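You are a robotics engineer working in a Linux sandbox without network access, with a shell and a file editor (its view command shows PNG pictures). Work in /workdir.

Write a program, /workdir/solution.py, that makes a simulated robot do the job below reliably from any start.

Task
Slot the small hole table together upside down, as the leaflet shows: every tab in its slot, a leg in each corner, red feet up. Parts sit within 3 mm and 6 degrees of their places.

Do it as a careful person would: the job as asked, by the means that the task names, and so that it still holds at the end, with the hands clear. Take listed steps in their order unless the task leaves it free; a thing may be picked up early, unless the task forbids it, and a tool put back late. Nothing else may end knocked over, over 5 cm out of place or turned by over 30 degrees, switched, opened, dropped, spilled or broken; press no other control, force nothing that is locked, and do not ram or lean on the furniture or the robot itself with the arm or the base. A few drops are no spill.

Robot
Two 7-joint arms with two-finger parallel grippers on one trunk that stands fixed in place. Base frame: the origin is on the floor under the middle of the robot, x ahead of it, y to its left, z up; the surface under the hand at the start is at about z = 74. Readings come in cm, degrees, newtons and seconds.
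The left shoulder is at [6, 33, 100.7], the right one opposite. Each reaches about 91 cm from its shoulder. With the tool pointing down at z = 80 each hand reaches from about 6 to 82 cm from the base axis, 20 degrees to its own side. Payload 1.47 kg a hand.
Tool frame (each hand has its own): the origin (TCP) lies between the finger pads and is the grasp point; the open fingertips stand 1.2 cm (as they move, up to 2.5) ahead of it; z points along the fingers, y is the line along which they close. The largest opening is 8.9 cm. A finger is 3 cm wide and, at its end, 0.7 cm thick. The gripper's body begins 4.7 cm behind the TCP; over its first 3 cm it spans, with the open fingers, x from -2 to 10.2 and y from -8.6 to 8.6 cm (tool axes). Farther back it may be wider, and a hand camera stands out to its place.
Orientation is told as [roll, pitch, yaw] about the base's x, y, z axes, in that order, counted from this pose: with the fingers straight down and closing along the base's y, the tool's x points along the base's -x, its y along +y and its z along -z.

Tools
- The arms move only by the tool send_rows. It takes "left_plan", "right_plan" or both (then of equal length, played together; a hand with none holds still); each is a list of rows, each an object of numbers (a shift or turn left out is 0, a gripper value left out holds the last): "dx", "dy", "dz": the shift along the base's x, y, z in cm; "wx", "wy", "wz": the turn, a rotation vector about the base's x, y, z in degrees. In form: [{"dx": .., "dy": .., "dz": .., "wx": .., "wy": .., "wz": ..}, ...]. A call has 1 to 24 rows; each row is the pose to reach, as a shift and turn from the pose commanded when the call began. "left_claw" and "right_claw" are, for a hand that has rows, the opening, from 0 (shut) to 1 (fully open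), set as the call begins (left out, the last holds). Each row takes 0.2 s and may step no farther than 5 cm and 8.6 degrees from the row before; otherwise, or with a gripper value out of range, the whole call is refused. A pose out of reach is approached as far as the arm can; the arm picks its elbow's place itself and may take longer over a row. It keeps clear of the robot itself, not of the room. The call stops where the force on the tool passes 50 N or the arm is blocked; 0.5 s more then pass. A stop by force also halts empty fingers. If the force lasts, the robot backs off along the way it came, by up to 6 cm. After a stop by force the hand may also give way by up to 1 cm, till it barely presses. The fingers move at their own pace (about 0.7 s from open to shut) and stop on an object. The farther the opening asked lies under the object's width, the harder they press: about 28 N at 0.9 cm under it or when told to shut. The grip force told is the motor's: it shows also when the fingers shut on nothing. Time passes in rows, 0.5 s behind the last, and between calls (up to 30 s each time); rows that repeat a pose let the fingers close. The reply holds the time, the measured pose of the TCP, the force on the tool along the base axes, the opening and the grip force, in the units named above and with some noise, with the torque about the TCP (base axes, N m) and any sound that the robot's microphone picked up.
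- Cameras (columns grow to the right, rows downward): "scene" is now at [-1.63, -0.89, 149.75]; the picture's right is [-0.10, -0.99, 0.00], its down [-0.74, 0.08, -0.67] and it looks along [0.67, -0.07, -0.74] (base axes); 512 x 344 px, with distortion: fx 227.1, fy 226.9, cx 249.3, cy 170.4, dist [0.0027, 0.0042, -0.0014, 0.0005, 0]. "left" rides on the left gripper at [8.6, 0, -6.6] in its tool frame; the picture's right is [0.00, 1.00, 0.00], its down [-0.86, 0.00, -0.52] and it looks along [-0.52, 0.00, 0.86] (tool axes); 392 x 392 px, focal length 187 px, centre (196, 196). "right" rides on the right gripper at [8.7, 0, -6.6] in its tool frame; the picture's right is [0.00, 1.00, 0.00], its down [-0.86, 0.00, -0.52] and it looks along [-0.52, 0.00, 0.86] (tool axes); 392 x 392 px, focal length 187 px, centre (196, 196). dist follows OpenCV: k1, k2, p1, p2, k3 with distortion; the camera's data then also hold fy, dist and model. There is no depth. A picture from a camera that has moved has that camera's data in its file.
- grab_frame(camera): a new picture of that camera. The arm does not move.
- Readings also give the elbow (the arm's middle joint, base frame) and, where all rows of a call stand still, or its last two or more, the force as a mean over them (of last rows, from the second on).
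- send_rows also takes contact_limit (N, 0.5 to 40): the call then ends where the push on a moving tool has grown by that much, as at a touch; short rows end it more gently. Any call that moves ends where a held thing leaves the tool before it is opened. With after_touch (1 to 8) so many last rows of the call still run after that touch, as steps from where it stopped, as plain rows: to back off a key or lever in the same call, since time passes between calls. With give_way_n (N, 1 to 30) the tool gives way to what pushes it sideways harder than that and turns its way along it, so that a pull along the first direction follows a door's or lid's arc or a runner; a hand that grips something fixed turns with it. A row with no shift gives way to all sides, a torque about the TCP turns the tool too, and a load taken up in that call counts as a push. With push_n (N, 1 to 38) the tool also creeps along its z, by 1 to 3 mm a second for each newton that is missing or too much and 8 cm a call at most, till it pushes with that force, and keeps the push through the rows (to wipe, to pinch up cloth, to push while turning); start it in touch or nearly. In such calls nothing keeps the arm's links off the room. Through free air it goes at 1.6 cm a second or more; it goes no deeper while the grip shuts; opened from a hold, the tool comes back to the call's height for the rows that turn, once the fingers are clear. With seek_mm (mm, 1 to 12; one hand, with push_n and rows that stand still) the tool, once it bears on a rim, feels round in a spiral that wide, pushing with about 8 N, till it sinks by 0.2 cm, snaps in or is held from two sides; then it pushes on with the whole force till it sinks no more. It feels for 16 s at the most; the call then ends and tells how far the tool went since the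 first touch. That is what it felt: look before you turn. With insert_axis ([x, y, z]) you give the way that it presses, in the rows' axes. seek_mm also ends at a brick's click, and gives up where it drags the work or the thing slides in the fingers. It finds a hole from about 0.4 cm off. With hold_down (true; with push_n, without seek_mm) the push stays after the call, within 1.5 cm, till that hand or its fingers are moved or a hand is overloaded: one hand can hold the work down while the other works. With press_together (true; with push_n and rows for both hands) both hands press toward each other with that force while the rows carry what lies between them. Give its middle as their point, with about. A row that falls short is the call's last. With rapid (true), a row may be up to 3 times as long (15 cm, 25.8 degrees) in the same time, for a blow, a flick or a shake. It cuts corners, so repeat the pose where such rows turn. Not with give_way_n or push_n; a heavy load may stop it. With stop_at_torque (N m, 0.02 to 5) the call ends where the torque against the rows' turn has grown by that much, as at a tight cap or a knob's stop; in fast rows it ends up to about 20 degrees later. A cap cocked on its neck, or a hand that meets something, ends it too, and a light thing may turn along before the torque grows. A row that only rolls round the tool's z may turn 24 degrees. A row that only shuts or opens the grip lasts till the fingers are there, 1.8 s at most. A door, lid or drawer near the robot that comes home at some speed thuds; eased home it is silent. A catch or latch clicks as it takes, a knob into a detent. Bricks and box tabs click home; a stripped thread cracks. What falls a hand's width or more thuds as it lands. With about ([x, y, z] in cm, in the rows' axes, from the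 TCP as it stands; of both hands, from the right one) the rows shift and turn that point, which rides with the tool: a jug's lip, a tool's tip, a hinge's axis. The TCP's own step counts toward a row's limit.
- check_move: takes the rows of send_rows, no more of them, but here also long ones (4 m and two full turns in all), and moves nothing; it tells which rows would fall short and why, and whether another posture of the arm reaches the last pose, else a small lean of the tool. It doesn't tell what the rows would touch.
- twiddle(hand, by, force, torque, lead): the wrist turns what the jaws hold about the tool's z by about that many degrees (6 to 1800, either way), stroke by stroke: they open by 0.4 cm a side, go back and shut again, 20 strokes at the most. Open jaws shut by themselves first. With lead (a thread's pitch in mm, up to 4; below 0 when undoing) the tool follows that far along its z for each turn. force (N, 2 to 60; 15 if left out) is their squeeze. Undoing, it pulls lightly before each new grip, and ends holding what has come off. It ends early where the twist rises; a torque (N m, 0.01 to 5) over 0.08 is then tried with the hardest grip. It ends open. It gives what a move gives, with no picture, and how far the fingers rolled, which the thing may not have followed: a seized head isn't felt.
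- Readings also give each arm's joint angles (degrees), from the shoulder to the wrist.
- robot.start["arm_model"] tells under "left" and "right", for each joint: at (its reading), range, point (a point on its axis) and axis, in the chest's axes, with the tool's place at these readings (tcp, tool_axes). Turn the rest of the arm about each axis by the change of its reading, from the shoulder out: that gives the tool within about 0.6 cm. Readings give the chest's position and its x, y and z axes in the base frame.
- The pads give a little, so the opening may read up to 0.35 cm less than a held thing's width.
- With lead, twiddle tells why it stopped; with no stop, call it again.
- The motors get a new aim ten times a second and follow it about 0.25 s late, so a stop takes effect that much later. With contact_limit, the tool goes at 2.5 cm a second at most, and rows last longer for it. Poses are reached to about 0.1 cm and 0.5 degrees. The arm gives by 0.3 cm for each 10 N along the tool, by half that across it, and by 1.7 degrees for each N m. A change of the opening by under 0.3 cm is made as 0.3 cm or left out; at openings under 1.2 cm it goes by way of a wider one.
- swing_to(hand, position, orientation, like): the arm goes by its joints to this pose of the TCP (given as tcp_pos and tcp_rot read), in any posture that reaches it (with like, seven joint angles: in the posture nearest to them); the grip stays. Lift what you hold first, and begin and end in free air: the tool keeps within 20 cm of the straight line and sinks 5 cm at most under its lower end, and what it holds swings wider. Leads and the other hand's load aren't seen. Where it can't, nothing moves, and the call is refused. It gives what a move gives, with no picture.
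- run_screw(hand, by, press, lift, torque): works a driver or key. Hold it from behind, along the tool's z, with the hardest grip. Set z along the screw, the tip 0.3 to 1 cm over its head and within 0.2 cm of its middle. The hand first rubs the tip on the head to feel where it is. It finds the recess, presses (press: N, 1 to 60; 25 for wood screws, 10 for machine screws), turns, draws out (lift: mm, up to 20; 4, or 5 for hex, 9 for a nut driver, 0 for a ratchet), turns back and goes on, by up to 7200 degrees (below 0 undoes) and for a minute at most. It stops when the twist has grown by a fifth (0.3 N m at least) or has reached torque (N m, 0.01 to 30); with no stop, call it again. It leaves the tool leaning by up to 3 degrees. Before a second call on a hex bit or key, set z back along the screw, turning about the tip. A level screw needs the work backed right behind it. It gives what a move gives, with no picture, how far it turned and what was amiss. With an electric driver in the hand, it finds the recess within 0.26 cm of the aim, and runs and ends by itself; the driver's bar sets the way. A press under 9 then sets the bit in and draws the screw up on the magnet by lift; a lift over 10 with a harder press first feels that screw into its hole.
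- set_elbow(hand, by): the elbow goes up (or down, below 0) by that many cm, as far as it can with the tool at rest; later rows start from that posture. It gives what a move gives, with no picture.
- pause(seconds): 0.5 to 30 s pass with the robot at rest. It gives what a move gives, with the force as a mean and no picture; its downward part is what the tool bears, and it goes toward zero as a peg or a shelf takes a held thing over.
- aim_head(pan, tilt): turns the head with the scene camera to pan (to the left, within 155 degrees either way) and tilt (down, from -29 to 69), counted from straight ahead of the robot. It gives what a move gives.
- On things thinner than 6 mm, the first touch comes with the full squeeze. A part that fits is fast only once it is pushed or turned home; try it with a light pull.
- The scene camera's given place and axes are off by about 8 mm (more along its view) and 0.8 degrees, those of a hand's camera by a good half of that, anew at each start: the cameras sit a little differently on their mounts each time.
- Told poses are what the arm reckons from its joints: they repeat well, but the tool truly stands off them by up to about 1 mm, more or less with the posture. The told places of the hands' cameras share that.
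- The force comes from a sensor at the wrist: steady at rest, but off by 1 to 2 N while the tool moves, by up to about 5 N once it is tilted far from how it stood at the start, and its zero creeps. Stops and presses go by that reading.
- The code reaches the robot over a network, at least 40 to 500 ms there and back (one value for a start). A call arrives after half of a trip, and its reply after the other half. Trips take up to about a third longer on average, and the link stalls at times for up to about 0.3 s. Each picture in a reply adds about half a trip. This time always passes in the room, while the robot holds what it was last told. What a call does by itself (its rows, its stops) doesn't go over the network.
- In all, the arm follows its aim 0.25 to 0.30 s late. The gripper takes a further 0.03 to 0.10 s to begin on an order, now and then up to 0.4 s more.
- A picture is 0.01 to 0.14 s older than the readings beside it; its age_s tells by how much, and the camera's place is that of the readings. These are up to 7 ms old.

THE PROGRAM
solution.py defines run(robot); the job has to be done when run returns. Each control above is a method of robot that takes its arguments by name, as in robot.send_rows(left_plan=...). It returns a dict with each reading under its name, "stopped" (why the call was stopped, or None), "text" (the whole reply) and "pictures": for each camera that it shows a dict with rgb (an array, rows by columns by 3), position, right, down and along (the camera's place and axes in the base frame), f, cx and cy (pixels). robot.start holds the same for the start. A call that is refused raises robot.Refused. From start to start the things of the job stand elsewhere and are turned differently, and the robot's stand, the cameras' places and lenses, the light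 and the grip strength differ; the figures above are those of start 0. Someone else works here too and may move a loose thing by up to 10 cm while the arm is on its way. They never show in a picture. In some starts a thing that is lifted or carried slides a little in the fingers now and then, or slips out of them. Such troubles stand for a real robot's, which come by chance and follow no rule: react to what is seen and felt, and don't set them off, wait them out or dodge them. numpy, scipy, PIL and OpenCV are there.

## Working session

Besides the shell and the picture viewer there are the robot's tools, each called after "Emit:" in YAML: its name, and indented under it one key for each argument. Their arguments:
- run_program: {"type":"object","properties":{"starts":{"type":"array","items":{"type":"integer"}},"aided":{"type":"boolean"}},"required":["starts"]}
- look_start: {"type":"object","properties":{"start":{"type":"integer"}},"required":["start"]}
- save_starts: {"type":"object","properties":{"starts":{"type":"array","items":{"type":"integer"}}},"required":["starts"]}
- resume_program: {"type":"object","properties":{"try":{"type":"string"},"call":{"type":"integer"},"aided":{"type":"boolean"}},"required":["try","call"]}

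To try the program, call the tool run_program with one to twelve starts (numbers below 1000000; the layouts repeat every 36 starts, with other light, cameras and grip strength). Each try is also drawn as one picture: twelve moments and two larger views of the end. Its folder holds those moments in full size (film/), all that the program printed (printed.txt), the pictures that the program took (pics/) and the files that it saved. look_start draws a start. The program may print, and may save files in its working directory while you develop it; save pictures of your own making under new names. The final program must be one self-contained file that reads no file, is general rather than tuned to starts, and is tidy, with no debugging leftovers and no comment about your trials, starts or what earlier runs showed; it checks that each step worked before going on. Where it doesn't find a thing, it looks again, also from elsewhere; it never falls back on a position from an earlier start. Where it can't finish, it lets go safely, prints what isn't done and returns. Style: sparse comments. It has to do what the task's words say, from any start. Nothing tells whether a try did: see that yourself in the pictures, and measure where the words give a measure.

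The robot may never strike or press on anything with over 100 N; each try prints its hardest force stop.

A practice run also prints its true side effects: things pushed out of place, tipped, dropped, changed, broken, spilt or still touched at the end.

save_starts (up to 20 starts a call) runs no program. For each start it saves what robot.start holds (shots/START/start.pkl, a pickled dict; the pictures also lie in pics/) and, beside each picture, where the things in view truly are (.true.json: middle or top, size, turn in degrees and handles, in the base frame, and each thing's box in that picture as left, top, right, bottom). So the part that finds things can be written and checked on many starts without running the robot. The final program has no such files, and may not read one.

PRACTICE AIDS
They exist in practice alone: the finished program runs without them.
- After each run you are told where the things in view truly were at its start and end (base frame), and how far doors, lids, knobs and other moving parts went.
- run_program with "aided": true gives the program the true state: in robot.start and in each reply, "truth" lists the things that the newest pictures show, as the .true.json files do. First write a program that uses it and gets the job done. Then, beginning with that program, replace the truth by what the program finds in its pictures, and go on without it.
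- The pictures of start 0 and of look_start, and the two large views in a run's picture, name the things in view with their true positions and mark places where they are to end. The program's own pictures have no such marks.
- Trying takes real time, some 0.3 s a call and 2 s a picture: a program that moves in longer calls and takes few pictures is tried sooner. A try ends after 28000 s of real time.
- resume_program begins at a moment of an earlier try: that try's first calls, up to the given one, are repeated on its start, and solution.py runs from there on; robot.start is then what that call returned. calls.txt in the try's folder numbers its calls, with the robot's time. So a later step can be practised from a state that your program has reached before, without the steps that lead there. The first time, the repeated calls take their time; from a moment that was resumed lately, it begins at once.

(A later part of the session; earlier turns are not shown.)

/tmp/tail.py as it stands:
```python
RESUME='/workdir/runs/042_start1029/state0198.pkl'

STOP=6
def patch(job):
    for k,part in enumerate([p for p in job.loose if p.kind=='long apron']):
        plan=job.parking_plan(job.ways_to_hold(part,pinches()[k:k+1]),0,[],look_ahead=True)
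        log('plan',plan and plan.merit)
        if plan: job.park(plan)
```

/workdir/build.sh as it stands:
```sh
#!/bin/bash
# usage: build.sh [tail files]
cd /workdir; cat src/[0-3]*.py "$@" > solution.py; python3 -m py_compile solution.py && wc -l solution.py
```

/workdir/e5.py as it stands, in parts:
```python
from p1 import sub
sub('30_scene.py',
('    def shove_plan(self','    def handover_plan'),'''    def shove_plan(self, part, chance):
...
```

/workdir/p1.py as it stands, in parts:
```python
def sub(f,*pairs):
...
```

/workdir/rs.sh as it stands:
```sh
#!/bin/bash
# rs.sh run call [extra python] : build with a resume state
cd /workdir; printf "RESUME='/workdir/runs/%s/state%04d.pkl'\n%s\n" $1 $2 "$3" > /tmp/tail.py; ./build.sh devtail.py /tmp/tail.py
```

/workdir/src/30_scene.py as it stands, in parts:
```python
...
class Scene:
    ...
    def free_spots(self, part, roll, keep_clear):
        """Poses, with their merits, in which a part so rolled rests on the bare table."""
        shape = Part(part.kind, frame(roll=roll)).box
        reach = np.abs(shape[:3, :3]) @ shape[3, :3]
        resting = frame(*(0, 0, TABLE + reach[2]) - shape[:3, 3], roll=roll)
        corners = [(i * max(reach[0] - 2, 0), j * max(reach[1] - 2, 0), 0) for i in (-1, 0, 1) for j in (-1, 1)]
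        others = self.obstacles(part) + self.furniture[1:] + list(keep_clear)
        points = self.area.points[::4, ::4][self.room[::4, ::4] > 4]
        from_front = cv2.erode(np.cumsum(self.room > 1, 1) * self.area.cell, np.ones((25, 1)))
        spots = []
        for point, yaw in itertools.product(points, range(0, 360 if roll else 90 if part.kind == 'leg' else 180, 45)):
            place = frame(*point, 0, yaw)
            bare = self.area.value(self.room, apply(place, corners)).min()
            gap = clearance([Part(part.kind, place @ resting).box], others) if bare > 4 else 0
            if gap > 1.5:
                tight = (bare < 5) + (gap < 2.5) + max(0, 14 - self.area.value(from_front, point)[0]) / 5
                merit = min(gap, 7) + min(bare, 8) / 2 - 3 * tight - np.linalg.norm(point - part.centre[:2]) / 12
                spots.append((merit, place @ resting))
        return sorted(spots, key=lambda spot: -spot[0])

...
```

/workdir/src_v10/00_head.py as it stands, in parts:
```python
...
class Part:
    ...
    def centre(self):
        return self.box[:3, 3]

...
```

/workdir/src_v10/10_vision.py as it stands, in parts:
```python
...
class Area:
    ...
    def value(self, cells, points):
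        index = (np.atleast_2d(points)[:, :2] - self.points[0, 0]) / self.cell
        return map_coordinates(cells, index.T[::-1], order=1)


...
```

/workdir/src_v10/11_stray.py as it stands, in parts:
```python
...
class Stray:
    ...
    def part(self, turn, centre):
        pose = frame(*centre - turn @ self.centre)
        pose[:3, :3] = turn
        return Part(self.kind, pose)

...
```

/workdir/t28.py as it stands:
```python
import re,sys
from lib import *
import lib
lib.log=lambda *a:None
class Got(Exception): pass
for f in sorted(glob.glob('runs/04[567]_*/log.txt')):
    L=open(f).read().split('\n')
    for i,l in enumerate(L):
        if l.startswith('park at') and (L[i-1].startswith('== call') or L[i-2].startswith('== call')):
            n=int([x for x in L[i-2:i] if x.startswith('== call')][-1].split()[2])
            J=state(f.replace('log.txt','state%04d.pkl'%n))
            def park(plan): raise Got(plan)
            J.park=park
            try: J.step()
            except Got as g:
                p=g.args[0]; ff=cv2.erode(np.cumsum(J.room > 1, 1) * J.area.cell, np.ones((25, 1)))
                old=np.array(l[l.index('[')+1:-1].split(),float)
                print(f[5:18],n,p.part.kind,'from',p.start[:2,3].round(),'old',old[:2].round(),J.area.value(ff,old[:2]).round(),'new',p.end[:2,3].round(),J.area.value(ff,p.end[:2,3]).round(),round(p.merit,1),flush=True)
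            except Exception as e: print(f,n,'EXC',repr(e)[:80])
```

```bash
cd /workdir && python3 - <<'E'
from p1 import sub
sub('30_scene.py',("                tight = (bare < 5)","                spots.append"),
"""                # What topples here should neither fall off the table nor come to lie out of reach.
                exposed = max(0, 13 - self.area.value(from_front, point)[0], np.linalg.norm(point) - 80) / 7
                merit = min(gap, 7) + min(bare, 8) / 2 - 3 * ((bare < 5) + (gap < 2.5) + exposed)
                merit -= np.linalg.norm(point - part.centre[:2]) / 12
""")
E
python3 t28.py | cut -c1-100
```

```text
045_start2016 84 leg from [ 59. -10.] old [ 55. -27.] [7.] new [ 55. -27.] [7.] 0.0
045_start2016 102 leg from [55. -3.] old [55. 33.] [7.] new [59. 35.] [11.] 0.0
045_start2016 120 leg from [ 52. -15.] old [ 57. -37.] [4.] new [ 57. -19.] [9.] 0.0
045_start2019 158 leg from [ 60. -29.] old [ 52. -42.] [0.] new [ 70. -32.] [12.] 0.0
045_start2020 84 leg from [54. -3.] old [ 56. -24.] [8.] new [ 72. -26.] [12.] 0.0
045_start2020 102 leg from [54.  6.] old [56. 46.] [10.] new [60. 46.] [14.] 0.0
045_start2020 120 leg from [56. 16.] old [54. 30.] [6.] new [ 72. -26.] [12.] 0.0
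045_start2020 402 leg from [ 55. -12.] old [80. 10.] [32.] new [ 72. -26.] [12.] 0.0
045_start2021 160 leg from [ 64. -29.] old [ 44. -28.] [6.] new [ 78. -36.] [25.] 0.0
045_start2021 365 leg from [ 54. -30.] old [ 42. -38.] [4.] new [ 44. -36.] [7.] 0.0
045_start2021 381 leg from [ 49. -14.] old [ 44. -20.] [6.] new [ 44. -20.] [6.] 0.0
045_start2025 85 leg from [57. 23.] old [55. 48.] [8.] new [59. 52.] [12.] 0.0
045_start2025 100 leg from [57. -1.] old [55. -6.] [7.] new [55. -6.] [7.] 0.0
045_start2025 466 leg from [ 65. -21.] old [ 53. -16.] [5.] new [ 55. -16.] [7.] 0.0
045_start2025 622 leg from [ 52. -26.] old [ 53. -18.] [5.] new [ 71. -20.] [16.] -0.8
045_start2026 85 leg from [52.  1.] old [ 50. -30.] [7.] new [54. 40.] [12.] 0.0
045_start2026 103 leg from [53. 10.] old [50. 38.] [9.] new [54. 40.] [12.] 0.0
runs/045_start2026/log.txt 253 EXC AttributeError("'FakeRobot' object has no attribute 'send_rows'")
045_start2026 673 cross rib from [52.  0.] old [ 82. -32.] [25.] new [58. -8.] [16.] 0.0
045_start2026 842 leg from [ 64. -31.] old [ 60. -38.] [15.] new [ 60. -38.] [16.] 0.0
045_start2027 158 leg from [ 52. -30.] old [44. -9.] [11.] new [44. -9.] [11.] 0.0
045_start2027 260 leg from [44. -9.] old [ 42. -13.] [9.] new [50. 41.] [18.] 0.0
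046_start2019 155 leg from [ 60. -29.] old [ 50. -42.] [0.] new [ 70. -32.] [14.] 0.0
046_start2019 591 leg from [ 50. -15.] old [ 46. -28.] [8.] new [ 62. -30.] [21.] -1.5
046_start2026 84 leg from [52.  1.] old [ 50. -30.] [7.] new [ 52. -34.] [12.] 0.0
046_start2026 102 leg from [53. 10.] old [50. 38.] [8.] new [54. 40.] [12.] 0.0
046_start2026 386 leg from [ 64. -31.] old [ 56. -40.] [9.] new [ 56. -40.] [10.] 0.0
046_start2026 564 leg from [ 49. -53.] old [ 52. -40.] [5.] new [ 54. -34.] [14.] -0.8
046_start2028 318 leg from [ 59. -30.] old [ 43. -25.] [6.] new [ 45. -29.] [8.] 0.0
046_start2030 317 leg from [ 62. -29.] old [ 44. -19.] [6.] new [ 76. -31.] [23.] 0.0
046_start2032 312 leg from [ 60. -20.] old [51.  1.] [8.] new [51.  1.] [8.] 0.0
046_start2033 189 leg from [ 64. -25.] old [ 50. -25.] [6.] new [ 78. -29.] [14.] 0.0
046_start2033 534 leg from [57.  6.] old [50. -7.] [5.] new [66. 47.] [20.] 0.0
046_start2033 550 leg from [37. -7.] old [ 52. -15.] [3.] new [56. 47.] [13.] 0.0
046_start2033 575 leg from [ 75. -31.] old [ 78. -33.] [0.] new [ 78. -31.] [14.] -3.8
046_start2033 692 leg from [ 69. -27.] old [ 52. -23.] [6.] new [ 78. -29.] [14.] -1.2
046_start2034 329 leg from [ 52. -31.] old [ 39. -30.] [7.] new [ 77. -20.] [40.] -0.1
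046_start2035 85 leg from [54. 19.] old [55. 48.] [8.] new [59. 50.] [12.] 0.0
046_start2035 323 leg from [ 72. -21.] old [ 61. -32.] [0.] new [ 61. -28.] [12.] 0.0
046_start2035 348 leg from [ 50. -34.] old [ 61. -32.] [0.] new [ 61. -24.] [14.] -1.0
046_start2035 403 leg from [55. 30.] old [71. 52.] [13.] new [59. 38.] [12.] 0.0
046_start2036 280 leg from [47. 13.] old [44. 26.] [7.] new [62. 46.] [24.] 0.0
046_start2036 534 leg from [ 85. -14.] old [46. -8.] [9.] new [46. -8.] [8.] -0.5
046_start2036 567 leg from [46. -8.] old [ 46. -10.] [9.] new [ 46. -10.] [8.] -0.5
047_start2033 190 leg from [ 64. -25.] old [ 50. -25.] [5.] new [ 52. -27.] [7.] 0.0
047_start2038 84 leg from [55.  8.] old [56. 34.] [8.] new [60. 36.] [11.] 0.0
047_start2038 101 leg from [55. -2.] old [54. 18.] [6.] new [ 64. -38.] [14.] 0.0
047_start2038 386 leg from [54. 18.] old [58. 24.] [10.] new [58. 24.] [10.] 0.0
047_start2039 288 leg from [44. 27.] old [46. 39.] [9.] new [48. 43.] [10.] 0.0
047_start2039 401 long apron from [44. -8.] old [ 54. -33.] [0.] new [44. 17.] [6.] -0.6
047_start2039 489 leg from [ 59. -23.] old [ 46. -31.] [5.] new [ 80. -13.] [42.] -1.0
047_start2042 324 leg from [ 60. -32.] old [ 73. -36.] [17.] new [ 71. -36.] [15.] 0.0
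047_start2043 312 leg from [ 56. -24.] old [ 39. -28.] [6.] new [ 45. -34.] [8.] 0.0
047_start2044 319 leg from [ 68. -27.] old [ 48. -27.] [5.] new [ 50. -27.] [6.] 0.0
047_start2045 317 leg from [43. 15.] old [46. 32.] [8.] new [50. 46.] [12.] 0.0
047_start2046 369 leg from [39. 12.] old [40. 27.] [7.] new [44. 27.] [11.] 0.0
047_start2047 296 leg from [53.  7.] old [54. 32.] [5.] new [60. 42.] [14.] 0.0
047_start2047 391 leg from [ 71. -30.] old [ 54. -34.] [7.] new [ 54. -34.] [7.] 0.0
047_start2047 573 leg from [ 93. -24.] old [ 86. -14.] [38.] new [ 72. -30.] [19.] -3.3
```

```bash
cd /workdir && sed -n '1,75p' runs/047_start2047/log.txt | cut -c1-200; sed -n '96,114p' runs/047_start2047/calls.txt; cat runs/047_start2047/printed.txt | head
```

```text
mount [-0.03 -0.02 -0.26 -0.27  0.23 -0.16] [70.22  5.67 74.61 92.18 -0.    0.  ] 0.9747496734871571 6
mount [-0.05  0.01  0.57  0.12 -0.04  0.25] [70.16  5.76 74.64 92.15 -0.    0.  ] 0.9787234042553191 6
long rib [71.92 32.61 79.39  0.12] 0.89 long rib [71.92 25.81 79.39  0.18] 0.75 cross rib [ 71.95 -20.09  79.41   0.14] 0.81 cross rib [ 71.95 -13.31  79.42   0.18] 0.79 long apron [71.91 22.42 79.41 
== call 47
take long rib left [  71.92   32.61   79.39 -179.88   -0.      0.  ] grasp [ 0.   0.  -0.6  0.  25.   0. ] merit 0.0
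   seen [-0.04  0.01  0.    0.04 -0.   -0.1 ] 0.86 125
   seen [ 0.01  0.02 -0.   -0.04  0.    0.  ] 1.0 69
   seen [-0.01 -0.    0.    0.01  0.    0.  ] 1.0 51
   gripped 0.0 [ 72.    32.66  78.8  179.9   24.8    0.1 ] F [-0.3  0.2  0.3] T [-0.05 -0.15  0.04] w 0.4 
   gripped 0.0 [ 72.    32.66  78.8  179.9   24.8    0.1 ] F [-0.3  0.2  0.3] T [-0.05 -0.15  0.04] w 0.4 
TROUBLE a long rib slipped out of the fingers
   plate [70.25  5.68 74.66 92.19] 0.95 1019
   review long rib [ 0.06 -0.03 -0.02 -0.05 -0.    0.  ] 0.79 711
   review long apron [ 0.06 -0.04 -0.01 -0.07 -0.    0.  ] 0.88 631
   review long apron [ 0.04 -0.03 -0.02 -0.08 -0.    0.  ] 0.77 723
   FOUND ('long rib', array([71.94, 32.63, 79.35,  0.05,  0.  , -0.  ]), 0.93, 0.89)
== call 73
take long rib left [  71.98   25.78   79.37 -179.87   -0.      0.  ] grasp [ 0.   0.  -0.6  0.  25.   0. ] merit 0.0
   seen [ 0.01  0.02  0.    0.07 -0.   -0.11] 0.85 124
   seen [-0.01 -0.01  0.   -0.06  0.   -0.  ] 1.0 69
   seen [ 0.    0.   -0.   -0.01  0.   -0.  ] 1.0 51
   gripped -1.4 [ 72.01  25.78  78.74 179.8   25.    -0.4 ] F [-0.2  1.7 -0.1] T [-0.01 -0.02  0.01] w 0.4 
   gripped -1.4 [ 72.01  25.78  78.74 179.8   25.    -0.4 ] F [-0.2  1.7 -0.1] T [-0.01 -0.02  0.01] w 0.4 
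   grip [-0.    0.12  0.    0.23  0.    0.  ] 0.86 44
   plate [70.2   5.64 74.59 92.22] 0.93 312
   miss [ 0.03 -0.01  0.01  0.22  0.    0.18]
   down [66.33  5.49 78.94 92.3  24.9   0.2 ] F [ 1.1 -0.3 -1.3] T [ 0.07  0.18 -0.07] w 0.4 stopped in row 24 (left hand): the force on the tool changed by as much as was asked; the commanded pose no
   SAG -0.03
   grip [-0.   -0.01 -0.   -0.03 -0.   -0.  ] 0.93 39
   plate [70.17  5.65 74.58 92.22] 0.93 286
   miss [-0.03  0.02 -0.    0.2   0.    0.18]
      [-0.03  0.03  1.2   0.2   0.    0.18] F [0. 0. 0.] aim 1.2 
      [ 0.01 -0.06  0.74 -0.3   0.    0.18] F [-0.19  0.21  0.1 ] aim 0.75 
      [-0.02 -0.07  0.48 -0.26  0.    0.09] F [-0.86  1.03  5.6 ] aim 0.25 
      [ 0.1  -0.02  0.21 -0.14 -0.2   0.27] F [2.43 0.81 0.5 ] aim 0.25 
      [ 0.1  -0.02  0.05 -0.14 -0.2   0.27] F [2.73 0.79 1.  ] aim 0.01 
      [ 0.1  -0.02  0.01 -0.14 -0.    0.27] F [3.78 1.96 3.7 ] aim -0.2 
   FITTED long rib
   plate [70.09  5.55 74.58 91.42] 0.1 44
   PLATE SEARCHED [ 69.16   6.23  74.58 102.75  -0.     0.  ]
   CHECK long rib True 0.81 8
== call 112
STRAIGHTEN long rib 18
   plate [ 69.14   6.22  74.57 102.73] 0.87 383
   plate [ 69.14   6.19  74.58 102.74] 0.93 2285
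   check long rib True 0.74 0
   review cross rib [ 0.03 -0.11 -0.01 -0.09 -0.    0.  ] 0.88 427
   review long apron [-0.05 -0.05 -0.01 -0.07 -0.    0.  ] 0.9 648
   review leg [-0.06 -0.07 -0.06 -0.21 -0.    0.  ] 0.79 159
== call 135
take long rib left [  71.94   32.63   79.35 -179.95   -0.      0.  ] grasp [ 0.   0.  -0.6  0.  25.   0. ] merit -0.3
   seen [-0.02  0.04  0.    0.07 -0.   -0.25] 0.84 122
   seen [-0.01 -0.03  0.   -0.02 -0.    0.  ] 0.99 68
   seen [-0.01 -0.02  0.    0.   -0.    0.  ] 0.96 49
   gripped -0.1 [  71.94   32.67   78.74 -179.9    25.     -0.1 ] F [-0.6  0.4  0.2] T [-0.03 -0.01 -0.04] w 0.4 
   gripped -0.1 [  71.94   32.67   78.74 -179.9    25.     -0.1 ] F [-0.6  0.4  0.2] T [-0.03 -0.01 -0.04] w 0.4 
   grip [-0.    0.1  -0.    0.01  0.    0.  ] 0.87 46
   plate [ 69.13   6.21  74.59 102.75] 0.93 377
   miss [-0.02  0.08  0.04  0.07 -0.5  -0.  ]
   down [ 73.09   7.14  78.94 102.8   24.6    0.  ] F [ 0.8  0.  -1. ] T [-0.09  0.1  -0.04] w 0.4 stopped in row 3 (left hand): the force on the tool changed by as much as was asked; the commanded po
   SAG -0.04
   grip [-0.03  0.01  0.01  0.16  0.05 -0.  ] 0.88 38
   plate [ 69.15   6.21  74.57 102.75] 0.93 347
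   miss [0.07 0.09 0.02 0.18 0.06 0.09]
      [0.03 0.01 1.2  0.18 0.06 0.09] F [-0.02 -0.1  -0.1 ] aim 1.2 
      [ 0.01 -0.01  0.67  0.18  0.06  0.09] F [-0.12 -0.08  0.4 ] aim 0.75 
      [-0.02  0.    0.24  0.18 -0.04  0.09] F [0.53 0.08 0.2 ] aim 0.25 
      [-0.01 -0.01 -0.01  0.18 -0.04  0.09] F [ 0.15 -0.24  1.6 ] aim -0.0 
      [-0.01 -0.01 -0.01  0.18 -0.04  0.09] F [0.57 0.69 4.8 ] aim -0.19 
   FITTED long rib
   plate [ 69.13   6.21  74.59 102.78] 0.87 472
   CHECK long rib True 0.74 0
== call 171
take cross rib right [  71.95  -20.09   79.41 -179.86   -0.      0.  ] grasp [ 0.   0.  -0.6  0.  25.   0. ] merit 0.0
   seen [-0.02  0.03  0.   -0.09 -0.    0.18] 0.9 109
96 166.5 s pause
97 166.6 s grab_frame
98 167.7 s send_rows
99 168.8 s send_rows
100 170.0 s send_rows
101 172.9 s send_rows
102 173.9 s send_rows
103 175.0 s send_rows
104 177.0 s send_rows
105 179.1 s pause
106 180.9 s send_rows
107 182.6 s send_rows
108 183.8 s send_rows
109 185.1 s send_rows
110 186.1 s send_rows
111 187.2 s pause
112 187.3 s grab_frame
113 188.8 s send_rows
114 190.1 s send_rows
Setback: a long rib slipped out of the fingers
Setback: the leg was no longer there
Setback: the fingers had no room at a leg
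Setback: the fingers had no room at a leg
Setback: the fingers had no room at a leg
Setback: the fingers had no room at a leg
Not done: 1 x leg (dev: repeated the fingers had no room at a leg).
```

```bash
cd /workdir && cat > solution.py <<'E'
def run(robot):
    s = robot.start
    print({k: s[k] for k in ('clock', 'left_tcp_pos', 'left_tcp_rot', 'left_contact_force', 'left_grip_width', 'left_joint angles')})
    robot.grab_frame(camera='left')
    robot.grab_frame(camera='scene')
E
ls runs | tail -3
```

```text
047_start2045
047_start2046
047_start2047
```

Emit:
resume_program:
  try: "047_start2047"
  call: 107

```text
start 2047: the program ran to its end; ended at 183 s after 2 calls; force stops 0; side effects: none; picture: runs/048_start2047/film.png
truly, at the start (base frame, cm): slotted hole plate middle [70.2, 5.7, 74.3], turned -88.0 degrees; long rib middle [72.0, 32.6, 76.9], turned 0.0 degrees; long apron middle [72.0, 29.2, 76.9], turned 0.0 degrees; long rib middle [72.0, 25.8, 76.9], turned 0.0 degrees; long apron middle [72.0, 22.4, 76.9], turned 0.0 degrees; cross rib middle [72.0, -13.4, 76.9], turned 0.0 degrees; short apron middle [72.0, -16.8, 76.9], turned 0.0 degrees; cross rib middle [72.0, -20.2, 76.9], turned 0.0 degrees; short apron middle [72.0, -23.6, 76.9], turned 0.0 degrees; square tube leg middle [70.6, -30.0, 79.5], turned -92.0 degrees; square tube leg middle [93.3, -24.5, 79.5], turned -70.0 degrees; square tube leg middle [53.0, 23.3, 79.5], turned 61.0 degrees; square tube leg middle [52.7, 7.6, 79.5], turned -89.0 degrees; blue hose middle [58.5, 54.6, 74.5]; knurled nut middle [62.6, -53.0, 74.8], turned -90.0 degrees; pipe flange middle [70.4, -52.0, 74.9], turned -90.0 degrees
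truly, at the end (base frame, cm): slotted hole plate middle [69.2, 6.3, 74.3], turned -77.0 degrees; long rib middle [72.0, 32.7, 76.9], turned 0.0 degrees; long apron middle [72.0, 29.2, 76.9], turned 0.0 degrees; long rib middle [64.6, 5.2, 76.6], turned -77.0 degrees; long apron middle [72.0, 22.4, 76.9], turned 0.0 degrees; cross rib middle [72.0, -13.4, 76.9], turned 0.0 degrees; short apron middle [72.0, -16.8, 76.9], turned 0.0 degrees; cross rib middle [72.0, -20.2, 76.9], turned 0.0 degrees; short apron middle [72.0, -23.6, 76.9], turned 0.0 degrees; square tube leg middle [70.6, -30.0, 79.5], turned -92.0 degrees; square tube leg middle [93.3, -24.5, 79.5], turned -70.0 degrees; square tube leg middle [53.0, 23.3, 79.5], turned 61.0 degrees; square tube leg middle [52.7, 7.6, 79.5], turned -89.0 degrees; leaflet middle [98.9, 15.9, 87.3], turned -97.0 degrees; knurled nut middle [62.6, -53.0, 74.8], turned -90.0 degrees; blue plug middle [69.7, 49.3, 74.8], turned -90.0 degrees
{'clock': 182.6, 'left_tcp_pos': [65.47, 5.4, 82.72], 'left_tcp_rot': [0.1, 25.0, 91.8], 'left_contact_force': [1.0, 0.2, 0.2], 'left_grip_width': 1.81, 'left_joint angles': [-23.0, 57.1, 57.0, 88.7, -29.1, 46.7, -55.0]}
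```

Emit:
resume_program:
  try: "047_start2047"
  call: 103

```text
start 2047: the program ran to its end; ended at 175 s after 2 calls; force stops 0; side effects: ht rib1 is still touched; picture: runs/049_start2047/film.png
truly, at the start (base frame, cm): slotted hole plate middle [70.2, 5.7, 74.3], turned -88.0 degrees; long rib middle [72.0, 32.6, 76.9], turned 0.0 degrees; long apron middle [72.0, 29.2, 76.9], turned 0.0 degrees; long rib middle [72.0, 25.8, 76.9], turned 0.0 degrees; long apron middle [72.0, 22.4, 76.9], turned 0.0 degrees; cross rib middle [72.0, -13.4, 76.9], turned 0.0 degrees; short apron middle [72.0, -16.8, 76.9], turned 0.0 degrees; cross rib middle [72.0, -20.2, 76.9], turned 0.0 degrees; short apron middle [72.0, -23.6, 76.9], turned 0.0 degrees; square tube leg middle [70.6, -30.0, 79.5], turned -92.0 degrees; square tube leg middle [93.3, -24.5, 79.5], turned -70.0 degrees; square tube leg middle [53.0, 23.3, 79.5], turned 61.0 degrees; square tube leg middle [52.7, 7.6, 79.5], turned -89.0 degrees; blue hose middle [58.5, 54.6, 74.5]; knurled nut middle [62.6, -53.0, 74.8], turned -90.0 degrees; pipe flange middle [70.4, -52.0, 74.9], turned -90.0 degrees
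truly, at the end (base frame, cm): slotted hole plate middle [70.2, 5.7, 74.3], turned -88.0 degrees; long rib middle [72.0, 32.7, 76.9], turned 0.0 degrees; long apron middle [72.0, 29.2, 76.9], turned 0.0 degrees; long rib middle [65.3, 5.5, 76.6], turned -88.0 degrees; long apron middle [72.0, 22.4, 76.9], turned 0.0 degrees; cross rib middle [72.0, -13.4, 76.9], turned 0.0 degrees; short apron middle [72.0, -16.8, 76.9], turned 0.0 degrees; cross rib middle [72.0, -20.2, 76.9], turned 0.0 degrees; short apron middle [72.0, -23.6, 76.9], turned 0.0 degrees; square tube leg middle [70.6, -30.0, 79.5], turned -92.0 degrees; square tube leg middle [93.3, -24.5, 79.5], turned -70.0 degrees; square tube leg middle [53.0, 23.3, 79.5], turned 61.0 degrees; square tube leg middle [52.7, 7.6, 79.5], turned -89.0 degrees; leaflet middle [98.9, 15.9, 87.3], turned -97.0 degrees; blue plug middle [69.7, 49.3, 74.8], turned -90.0 degrees; knurled nut middle [62.6, -53.0, 74.8], turned -90.0 degrees
{'clock': 175.0, 'left_tcp_pos': [65.32, 5.51, 78.43], 'left_tcp_rot': [0.3, 25.0, 92.0], 'left_contact_force': [-1.0, 3.8, 1.1], 'left_grip_width': 0.4, 'left_joint angles': [-21.9, 60.9, 54.5, 89.2, -31.5, 43.0, -55.0]}
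```

Emit:
resume_program:
  try: "047_start2047"
  call: 105

```text
start 2047: the program ran to its end; ended at 179 s after 2 calls; force stops 0; side effects: ht rib1 is still touched; picture: runs/050_start2047/film.png
truly, at the start (base frame, cm): slotted hole plate middle [70.2, 5.7, 74.3], turned -88.0 degrees; long rib middle [72.0, 32.6, 76.9], turned 0.0 degrees; long apron middle [72.0, 29.2, 76.9], turned 0.0 degrees; long rib middle [72.0, 25.8, 76.9], turned 0.0 degrees; long apron middle [72.0, 22.4, 76.9], turned 0.0 degrees; cross rib middle [72.0, -13.4, 76.9], turned 0.0 degrees; short apron middle [72.0, -16.8, 76.9], turned 0.0 degrees; cross rib middle [72.0, -20.2, 76.9], turned 0.0 degrees; short apron middle [72.0, -23.6, 76.9], turned 0.0 degrees; square tube leg middle [70.6, -30.0, 79.5], turned -92.0 degrees; square tube leg middle [93.3, -24.5, 79.5], turned -70.0 degrees; square tube leg middle [53.0, 23.3, 79.5], turned 61.0 degrees; square tube leg middle [52.7, 7.6, 79.5], turned -89.0 degrees; blue hose middle [58.5, 54.6, 74.5]; knurled nut middle [62.6, -53.0, 74.8], turned -90.0 degrees; pipe flange middle [70.4, -52.0, 74.9], turned -90.0 degrees
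truly, at the end (base frame, cm): slotted hole plate middle [69.2, 6.3, 74.3], turned -77.0 degrees; long rib middle [72.0, 32.7, 76.9], turned 0.0 degrees; long apron middle [72.0, 29.2, 76.9], turned 0.0 degrees; long rib middle [64.6, 5.2, 76.6], turned -77.0 degrees; long apron middle [72.0, 22.4, 76.9], turned 0.0 degrees; cross rib middle [72.0, -13.4, 76.9], turned 0.0 degrees; short apron middle [72.0, -16.8, 76.9], turned 0.0 degrees; cross rib middle [72.0, -20.2, 76.9], turned 0.0 degrees; short apron middle [72.0, -23.6, 76.9], turned 0.0 degrees; square tube leg middle [70.6, -30.0, 79.5], turned -92.0 degrees; square tube leg middle [93.3, -24.5, 79.5], turned -70.0 degrees; square tube leg middle [53.0, 23.3, 79.5], turned 61.0 degrees; square tube leg middle [52.7, 7.6, 79.5], turned -89.0 degrees; leaflet middle [98.9, 15.9, 87.3], turned -97.0 degrees; blue plug middle [69.7, 49.3, 74.8], turned -90.0 degrees; knurled nut middle [62.6, -53.0, 74.8], turned -90.0 degrees
{'clock': 179.1, 'left_tcp_pos': [64.86, 5.06, 78.43], 'left_tcp_rot': [1.1, 25.2, 92.3], 'left_contact_force': [-6.0, -0.8, 1.2], 'left_grip_width': 1.05, 'left_joint angles': [-21.8, 60.9, 54.7, 89.4, -31.1, 43.2, -54.7]}
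```

```bash
cd /workdir && ./rs.sh 047_start2047 573 "" && tail -3 solution.py
```

```text
2262 solution.py
    return job
RESUME='/workdir/runs/047_start2047/state0573.pkl'
```

Emit:
resume_program:
  try: "047_start2047"
  call: 573

```text
start 2047: the program ran to its end; ended at 1678 s after 438 calls; force stops 0; side effects: none; picture: runs/051_start2047/film.png
truly, at the start (base frame, cm): slotted hole plate middle [70.2, 5.7, 74.3], turned -88.0 degrees; long rib middle [72.0, 32.6, 76.9], turned 0.0 degrees; long apron middle [72.0, 29.2, 76.9], turned 0.0 degrees; long rib middle [72.0, 25.8, 76.9], turned 0.0 degrees; long apron middle [72.0, 22.4, 76.9], turned 0.0 degrees; cross rib middle [72.0, -13.4, 76.9], turned 0.0 degrees; short apron middle [72.0, -16.8, 76.9], turned 0.0 degrees; cross rib middle [72.0, -20.2, 76.9], turned 0.0 degrees; short apron middle [72.0, -23.6, 76.9], turned 0.0 degrees; square tube leg middle [70.6, -30.0, 79.5], turned -92.0 degrees; square tube leg middle [93.3, -24.5, 79.5], turned -70.0 degrees; square tube leg middle [53.0, 23.3, 79.5], turned 61.0 degrees; square tube leg middle [52.7, 7.6, 79.5], turned -89.0 degrees; blue hose middle [58.5, 54.6, 74.5]; knurled nut middle [62.6, -53.0, 74.8], turned -90.0 degrees; pipe flange middle [70.4, -52.0, 74.9], turned -90.0 degrees
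truly, at the end (base frame, cm): slotted hole plate middle [69.0, 6.9, 74.3], turned -78.0 degrees; long rib middle [62.3, 41.8, 76.5], turned 0.0 degrees; long apron middle [59.7, 4.9, 76.6], turned -78.0 degrees; long rib middle [64.1, 5.9, 76.6], turned -78.0 degrees; long apron middle [78.6, 9.0, 76.6], turned -78.0 degrees; cross rib middle [67.4, 14.3, 76.6], turned 12.0 degrees; short apron middle [71.7, -5.1, 76.6], turned 12.0 degrees; cross rib middle [70.6, -0.4, 76.6], turned 13.0 degrees; short apron middle [66.5, 19.0, 77.1], turned 12.0 degrees; square tube leg middle [56.1, -24.3, 79.5], turned -46.0 degrees; square tube leg middle [72.2, -30.2, 79.5], turned -45.0 degrees; square tube leg middle [74.0, 17.9, 80.1], turned 103.0 degrees; square tube leg middle [59.9, 15.0, 80.1], turned -77.0 degrees; blue hose middle [58.5, 54.6, 74.5]; knurled nut middle [62.6, -53.0, 74.8], turned -90.0 degrees
Setback: the plate did not show
Setback: a leg slipped out of the fingers
Setback: a long apron leaned where no hand could get at it
Setback: a long apron leaned where no hand could get at it
Setback: a long apron leaned where no hand could get at it
Setback: a long apron leaned where no hand could get at it
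Not done: 1 x long rib, 2 x leg (dev: repeated a long apron leaned where no hand could get at it).
```

```bash
cd /workdir && grep -v "^      \[" runs/051_start2047/log.txt | cut -c1-190 | head -150
```

```text
== call 573
RESCUE leg [ 93.14 -24.31  85.    19.3   -0.     0.  ]
park at [  72.16  -30.24   85.   -135.     -0.      0.  ]
take leg right [  93.14  -24.31   85.   -160.7    -0.      0.  ] grasp [ 0.9  0.  -3.   0.  75.   0. ] merit -3.3
   SWING to [  92.29  -24.61   90.   -160.7    75.      0.  ] joints [-17.9  79.2  45.8  55.7 -34.4 -13.8 -16.6] from [  92.43  -24.36   91.96 -160.6    75.8    -0.1 ] F [ 0.   0.6 -0.8] T [
   seen [-0.07  0.13  0.    0.22 -0.    0.  ] 0.42 30
   seen [-0.   -0.02  0.    1.23 -0.    0.  ] 0.49 35
   gripped -0.1 [  92.42  -24.76   82.04 -160.5    75.1     0.2 ] F [-0.1  0.  -0.6] T [-0.05 -0.07 -0.04] w 3.99 
   gripped -0.1 [  92.42  -24.76   82.04 -160.5    75.1     0.2 ] F [-0.1  0.  -0.6] T [-0.05 -0.07 -0.04] w 3.99 
   down [  71.52  -30.92   82.05 -134.4    75.1     0.5 ] F [ 0.1  0.4 -0.3] T [0.01 0.   0.01] w 3.99 stopped in row 7 (right hand): the force on the tool changed by as much as was asked; t
== call 592
take leg right [  72.16  -30.24   85.   -135.     -0.      0.  ] grasp [ 0.   0.  -1.4  0.  30.   0. ] merit -1.5
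   seen [ 0.04 -0.01 -0.    1.71 -0.    0.  ] 0.71 51
   seen [ 0.02 -0.02 -0.    1.31 -0.    0.  ] 0.53 38
   gripped -0.3 [  72.14  -30.26   83.56 -133.5    30.2     0.  ] F [-0.2 -0.2 -0.4] T [0.06 0.06 0.01] w 3.99 
   gripped -0.3 [  72.14  -30.26   83.56 -133.5    30.2     0.  ] F [-0.2 -0.2 -0.4] T [0.06 0.06 0.01] w 3.99 
   grip [ 0.03 -0.06 -0.08  0.05 -0.12 -0.04] 0.69 50
   plate [ 69.18   6.32  74.63 102.7 ] 0.5 279
   PLATE SEARCHED None
   miss [-0.04  0.02 -0.14  0.3  -0.21  0.04]
   down [  77.38   -0.91   88.66 -167.     30.1     0.1 ] F [ 0.2  0.  -1.6] T [-0.01 -0.08 -0.02] w 3.99 stopped in row 15 (right hand): the force on the tool changed by as much as was aske
   SAG -0.08
   grip [-0.   -0.02 -0.06 -0.05  0.21 -0.02] 0.67 48
   plate [ 69.15   6.33  74.6  102.63] 0.47 275
   PLATE SEARCHED None
TROUBLE the plate did not show
   plate [ 69.17   6.31  74.62 102.56] 0.48 1567
   PLATE SEARCHED None
   plate [ 69.15   6.31  74.61 102.62] 0.46 2168
   PLATE SEARCHED None
   plate [ 69.16   6.33  74.61 102.61] 0.47 2442
   PLATE SEARCHED None
   plate [ 69.17   6.31  74.57 102.57] 0.46 1488
   PLATE SEARCHED None
   plate [ 69.14   6.36  74.62 102.66] 0.56 2796
   PLATE SEARCHED [ 69.14   6.36  74.62 102.66  -0.     0.  ]
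== call 663
park at [ 56.16 -24.24  85.   135.    -0.     0.  ]
   down [ 56.16 -24.34  84.38 135.    30.4   -0.4 ] F [-0.3 -0.2 -3.2] T [-0.03 -0.08  0.01] w 3.99 stopped in row 24 (right hand): the force on the tool changed by as much as was asked; the
== call 667
take leg right [ 56.16 -24.24  85.   135.    -0.     0.  ] grasp [ 0.   0.  -1.4  0.  30.   0. ] merit -1.5
   seen [-0.07  0.02 -0.   -0.04 -0.    0.  ] 0.61 44
   seen [ 0.03 -0.01 -0.   -1.83 -0.    0.  ] 0.54 39
   gripped -0.1 [ 56.2 -24.3  83.6 135.1  30.   -0.1] F [-0.1  0.  -0.4] T [-0.07 -0.06  0.  ] w 3.99 
   gripped -0.1 [ 56.2 -24.3  83.6 135.1  30.   -0.1] F [-0.1  0.  -0.4] T [-0.07 -0.06  0.  ] w 3.99 
TROUBLE a leg slipped out of the fingers
   plate [ 69.13   6.33  74.62 102.65] 0.5 1950
   PLATE SEARCHED None
   FOUND ('leg', array([  81.47,   -8.91,   76.  , -129.05,  -90.  ,  -45.26]), 0.72, 0.54)
   SHORT of [ 62.81  -4.64  91.89 180.    30.     0.  ] joints [-120.7  -32.4  153.4   95.6   -8.3   31.6   45.9] at [  62.95   -4.81   91.13 -179.4    29.6     0.3 ] F [-1.4  0.5 -0.3] T [-
   plate [ 69.16   6.22  74.59 102.66] 0.52 2778
   PLATE SEARCHED None
   check long rib True 0.7 0
   CHECK long rib True 0.07 -10
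   check cross rib True 0.62 0
   check cross rib True 0.67 0
   check long apron True 0.62 0
   CHECK long apron True 0.65 9
   CHECK short apron True 0.37 5
   CHECK short apron True 0.71 -9
   check leg True 0.61 0
   check leg True 0.59 0
   CHECK leg True 0.0 0
   CHECK leg False 0.0 0
   review leg [ 0.08  0.08  0.03  0.58 -0.33 -0.4 ] 0.6 143
   FOUND ('long rib', array([72.74, 32.31, 80.13,  2.77,  6.47,  0.23]), 0.93, 0.3)
   FOUND None
   plate [ 69.17   6.22  74.59 102.7 ] 0.72 2901
   FOUND None
   plate [ 69.11   6.37  74.62 102.66] 0.72 2263
   FOUND ('leg', array([  69.74,  -30.07,   75.93, -173.71,   -0.45,  -93.82]), 0.77, 0.58)
== call 722
RESCUE leg [  81.5    -8.99   76.08  -54.93  -89.33 -119.77]
SHOVE right [ 68.24  -9.89  77.   -84.7   25.     0.  ] [ 70.23  -9.7   77.   -84.7   25.     0.  ]
   down [ 68.21  -9.92  76.86 -84.7   24.8   -0.1 ] F [0.7 0.3 0.4] T [-0.03  0.1   0.05] w 0.0 stopped in row 10 (right hand): the force on the tool changed by as much as was asked; the com
   shoved [ 70.23  -9.66  76.97 -84.7   24.8   -0.1 ] F [-0.2 -0.3 -0.2] T [0.03 0.08 0.03] w 0.0 
   plate [ 69.16   6.31  74.64 102.68] 0.6 2015
   PLATE SEARCHED [ 69.16   6.31  74.64 102.68  -0.     0.  ]
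   review leg [-0.04 -0.04 -0.06 -1.15  0.37  0.05] 0.48 147
   review leg [ 0.05 -0.05  0.04  0.55  1.18 -0.4 ] 0.73 165
   FOUND ('leg', array([ 82.45,  -8.87,  76.04, -84.72,  -0.  , -90.  ]), 0.69, 0.52)
== call 743
RESCUE long rib [72.74 32.31 80.13  2.77  6.47  0.23]
park at [ 62.16  41.76  79.   180.    -0.     0.  ]
take long rib left [  72.74   32.31   80.13 -177.23   -6.47   -0.23] grasp [ 0.   0.  -0.6  0.  25.   0. ] merit -0.3
   seen [-0.    0.02  0.04  0.18  0.06 -0.02] 1.0 71
   seen [-0.    0.   -0.05 -0.03  0.14 -0.01] 1.0 51
   gripped -0.9 [  72.66   32.34   79.62 -176.9    18.3    -0.1 ] F [-0.8  1.  -0.1] T [-0.04 -0.12 -0.01] w 0.4 
   gripped -0.9 [  72.66   32.34   79.62 -176.9    18.3    -0.1 ] F [-0.8  1.  -0.1] T [-0.04 -0.12 -0.01] w 0.4 
   down [ 62.2   41.83  78.49 179.8   24.8    0.  ] F [-1.5  0.  -1.9] T [-0.03 -0.18  0.02] w 0.4 stopped in row 9 (left hand): the force on the tool changed by as much as was asked; the co
== call 762
RESCUE leg [  69.7   -30.11   75.97 -174.92    0.02  -94.22]
park at [  72.16  -30.24   85.   -135.     -0.      0.  ]
take leg right [  69.7   -30.11   75.97  -85.21  -85.78 -179.71] grasp [ 0.9  0.  -3.   0.  75.   0. ] merit -1.2
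   seen [ 0.19 -0.    0.04  0.35  1.33  0.52] 0.68 49
   seen [-0.18 -0.01 -0.22  1.17 -0.33 -0.04] 0.68 49
   seen [-0.03  0.02  0.01  0.81  0.02  0.04] 0.67 48
   gripped -0.4 [ 69.41 -27.04  77.07  95.8  -18.1   -1.4 ] F [ 0.6 -0.1 -0.5] T [-0.02  0.11  0.02] w 3.99 
   gripped -0.4 [ 69.41 -27.04  77.07  95.8  -18.1   -1.4 ] F [ 0.6 -0.1 -0.5] T [-0.02  0.11  0.02] w 3.99 
   down [  71.58  -30.89   81.79 -134.9    75.3    -0.1 ] F [ 0.5  0.3 -0.4] T [0.01 0.06 0.02] w 3.99 stopped in row 8 (right hand): the force on the tool changed by as much as was asked; t
== call 783
RESCUE leg [ 82.45  -8.87  76.04 -84.72  -0.   -90.  ]
SHOVE right [  72.44  -13.51   77.6  -174.72   25.      0.  ] [ 72.19 -11.57  77.6  177.27  25.     0.  ]
   SWING to [ 38.   -47.99 112.   160.    -0.     0.  ] joints [ 157.9   -2.  -176.4   96.  -175.1  -65.2  164.7] from [ 45.7  -44.   106.97 175.4   17.5   -0.4 ] F [ 0.2 -0.7 -0.5] T [0.07 
   down [  72.44  -13.49   77.18 -175.     24.9    -0.1 ] F [-0.1 -0.1 -0.4] T [-0.01 -0.04  0.01] w 0.0 
   shoved [ 72.26 -11.57  77.69 177.2   25.1    0.2 ] F [-0.1 -0.8 -0.4] T [ 0.02 -0.05  0.01] w 0.0 
   plate [ 69.14   6.35  74.6  102.63] 0.61 2117
   PLATE SEARCHED [ 69.14   6.35  74.6  102.63  -0.     0.  ]
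   review leg [-0.12  0.05 -0.27 -0.28  0.    0.22] 0.66 198
== call 806
RESCUE leg [ 82.46  -8.73  75.99 -92.73  -0.28 -89.78]
drag to [ 69.14   7.95  74.6  102.63]
take cross rib left [  70.78   -0.97   79.1  -167.37   -0.      0.  ] grasp [ 0.   0.  -0.6  0.  25.   0. ] merit 0.0
   seen [-0.02  0.14  0.    0.11 -0.   -0.1 ] 0.87 90
   seen [-0.01  0.02  0.   -0.06  0.   -0.  ] 0.94 58
   seen [-0.   -0.03 -0.    0.02  0.    0.  ] 1.0 45
   gripped -1.2 [  70.85   -1.1    78.44 -167.4    25.1    -0.2 ] F [-1.9  1.6 -0.3] T [-0.04 -0.18 -0.03] w 0.4 
   gripped -1.2 [  70.85   -1.1    78.44 -167.4    25.1    -0.2 ] F [-1.9  1.6 -0.3] T [-0.04 -0.18 -0.03] w 0.4 
   dragged [  70.61   -0.29   78.48 -167.5    24.9     0.7 ] F [-1.7 -6.8 -0.3] T [-0.28 -0.16 -0.01] w 0.4 
   plate [ 68.97   6.87  74.58 102.42] 0.6 3016
   PLATE SEARCHED [ 68.97   6.87  74.58 102.42  -0.     0.  ]
   check long rib True 0.69 0
   check cross rib True 0.61 0
   check cross rib True 0.65 0
   check long apron True 0.64 0
   CHECK long apron True 0.64 9
   CHECK short apron True 0.38 8
   CHECK short apron True 0.66 -9
   check leg True 0.67 0
   check leg True 0.61 0
   review leg [ 0.07 -0.07  0.04  0.23 -0.28  0.31] 0.67 148
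   plate [ 68.95   7.02  74.59 102.41] 0.58 2006
   PLATE SEARCHED [ 68.95   7.02  74.59 102.41  -0.     0.  ]
   review leg [-0.08  0.06 -0.04 -0.52  0.22 -0.47] 0.68 209
== call 848
RESCUE leg [ 82.47  -8.72  76.   -92.67  -0.58 -89.94]
SHOVE right [ 68.59  -8.07  79.4  177.33  25.     0.  ] [ 72.09  -8.24  79.4  177.33  25.     0.  ]
   down [ 68.67  -8.1   79.03 177.4   25.     0.1 ] F [-0.2  0.  -0.6] T [-0.03 -0.07 -0.01] w 0.0 
   shoved [ 72.04  -8.23  79.41 177.4   25.     0.1 ] F [-0.6  0.1 -0.5] T [-0.02 -0.09  0.  ] w 0.0 
   plate [ 69.     6.97  74.63 102.41] 0.56 1754
   PLATE SEARCHED [ 69.     6.97  74.64 102.4   -0.     0.  ]
   review leg [-0.01 -0.06 -0.13 -0.99 -0.38 -0.08] 0.73 218
== call 871
RESCUE leg [ 85.33  -8.84  76.06 -92.29  -1.57 -90.03]
SHOVE right [ 71.45  -8.29  77.6  177.7   25.     0.  ] [ 74.95  -8.43  77.6  177.7   25.     0.  ]
   down [ 71.48  -8.32  77.24 177.9   25.3    0.1 ] F [-0.3 -0.4 -0.5] T [ 0.03 -0.08  0.01] w 0.0 
   shoved [ 74.89  -8.47  77.57 177.9   24.8    0.1 ] F [-0.4 -0.1 -0.4] T [-0.02 -0.08 -0.01] w 0.0 
   plate [ 68.96   6.99  74.6  102.43] 0.59 1669
   PLATE SEARCHED [ 68.96   6.99  74.6  102.44  -0.     0.  ]
   review leg [-0.16  0.04 -0.14  1.22 -0.78  0.22] 0.71 213
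```

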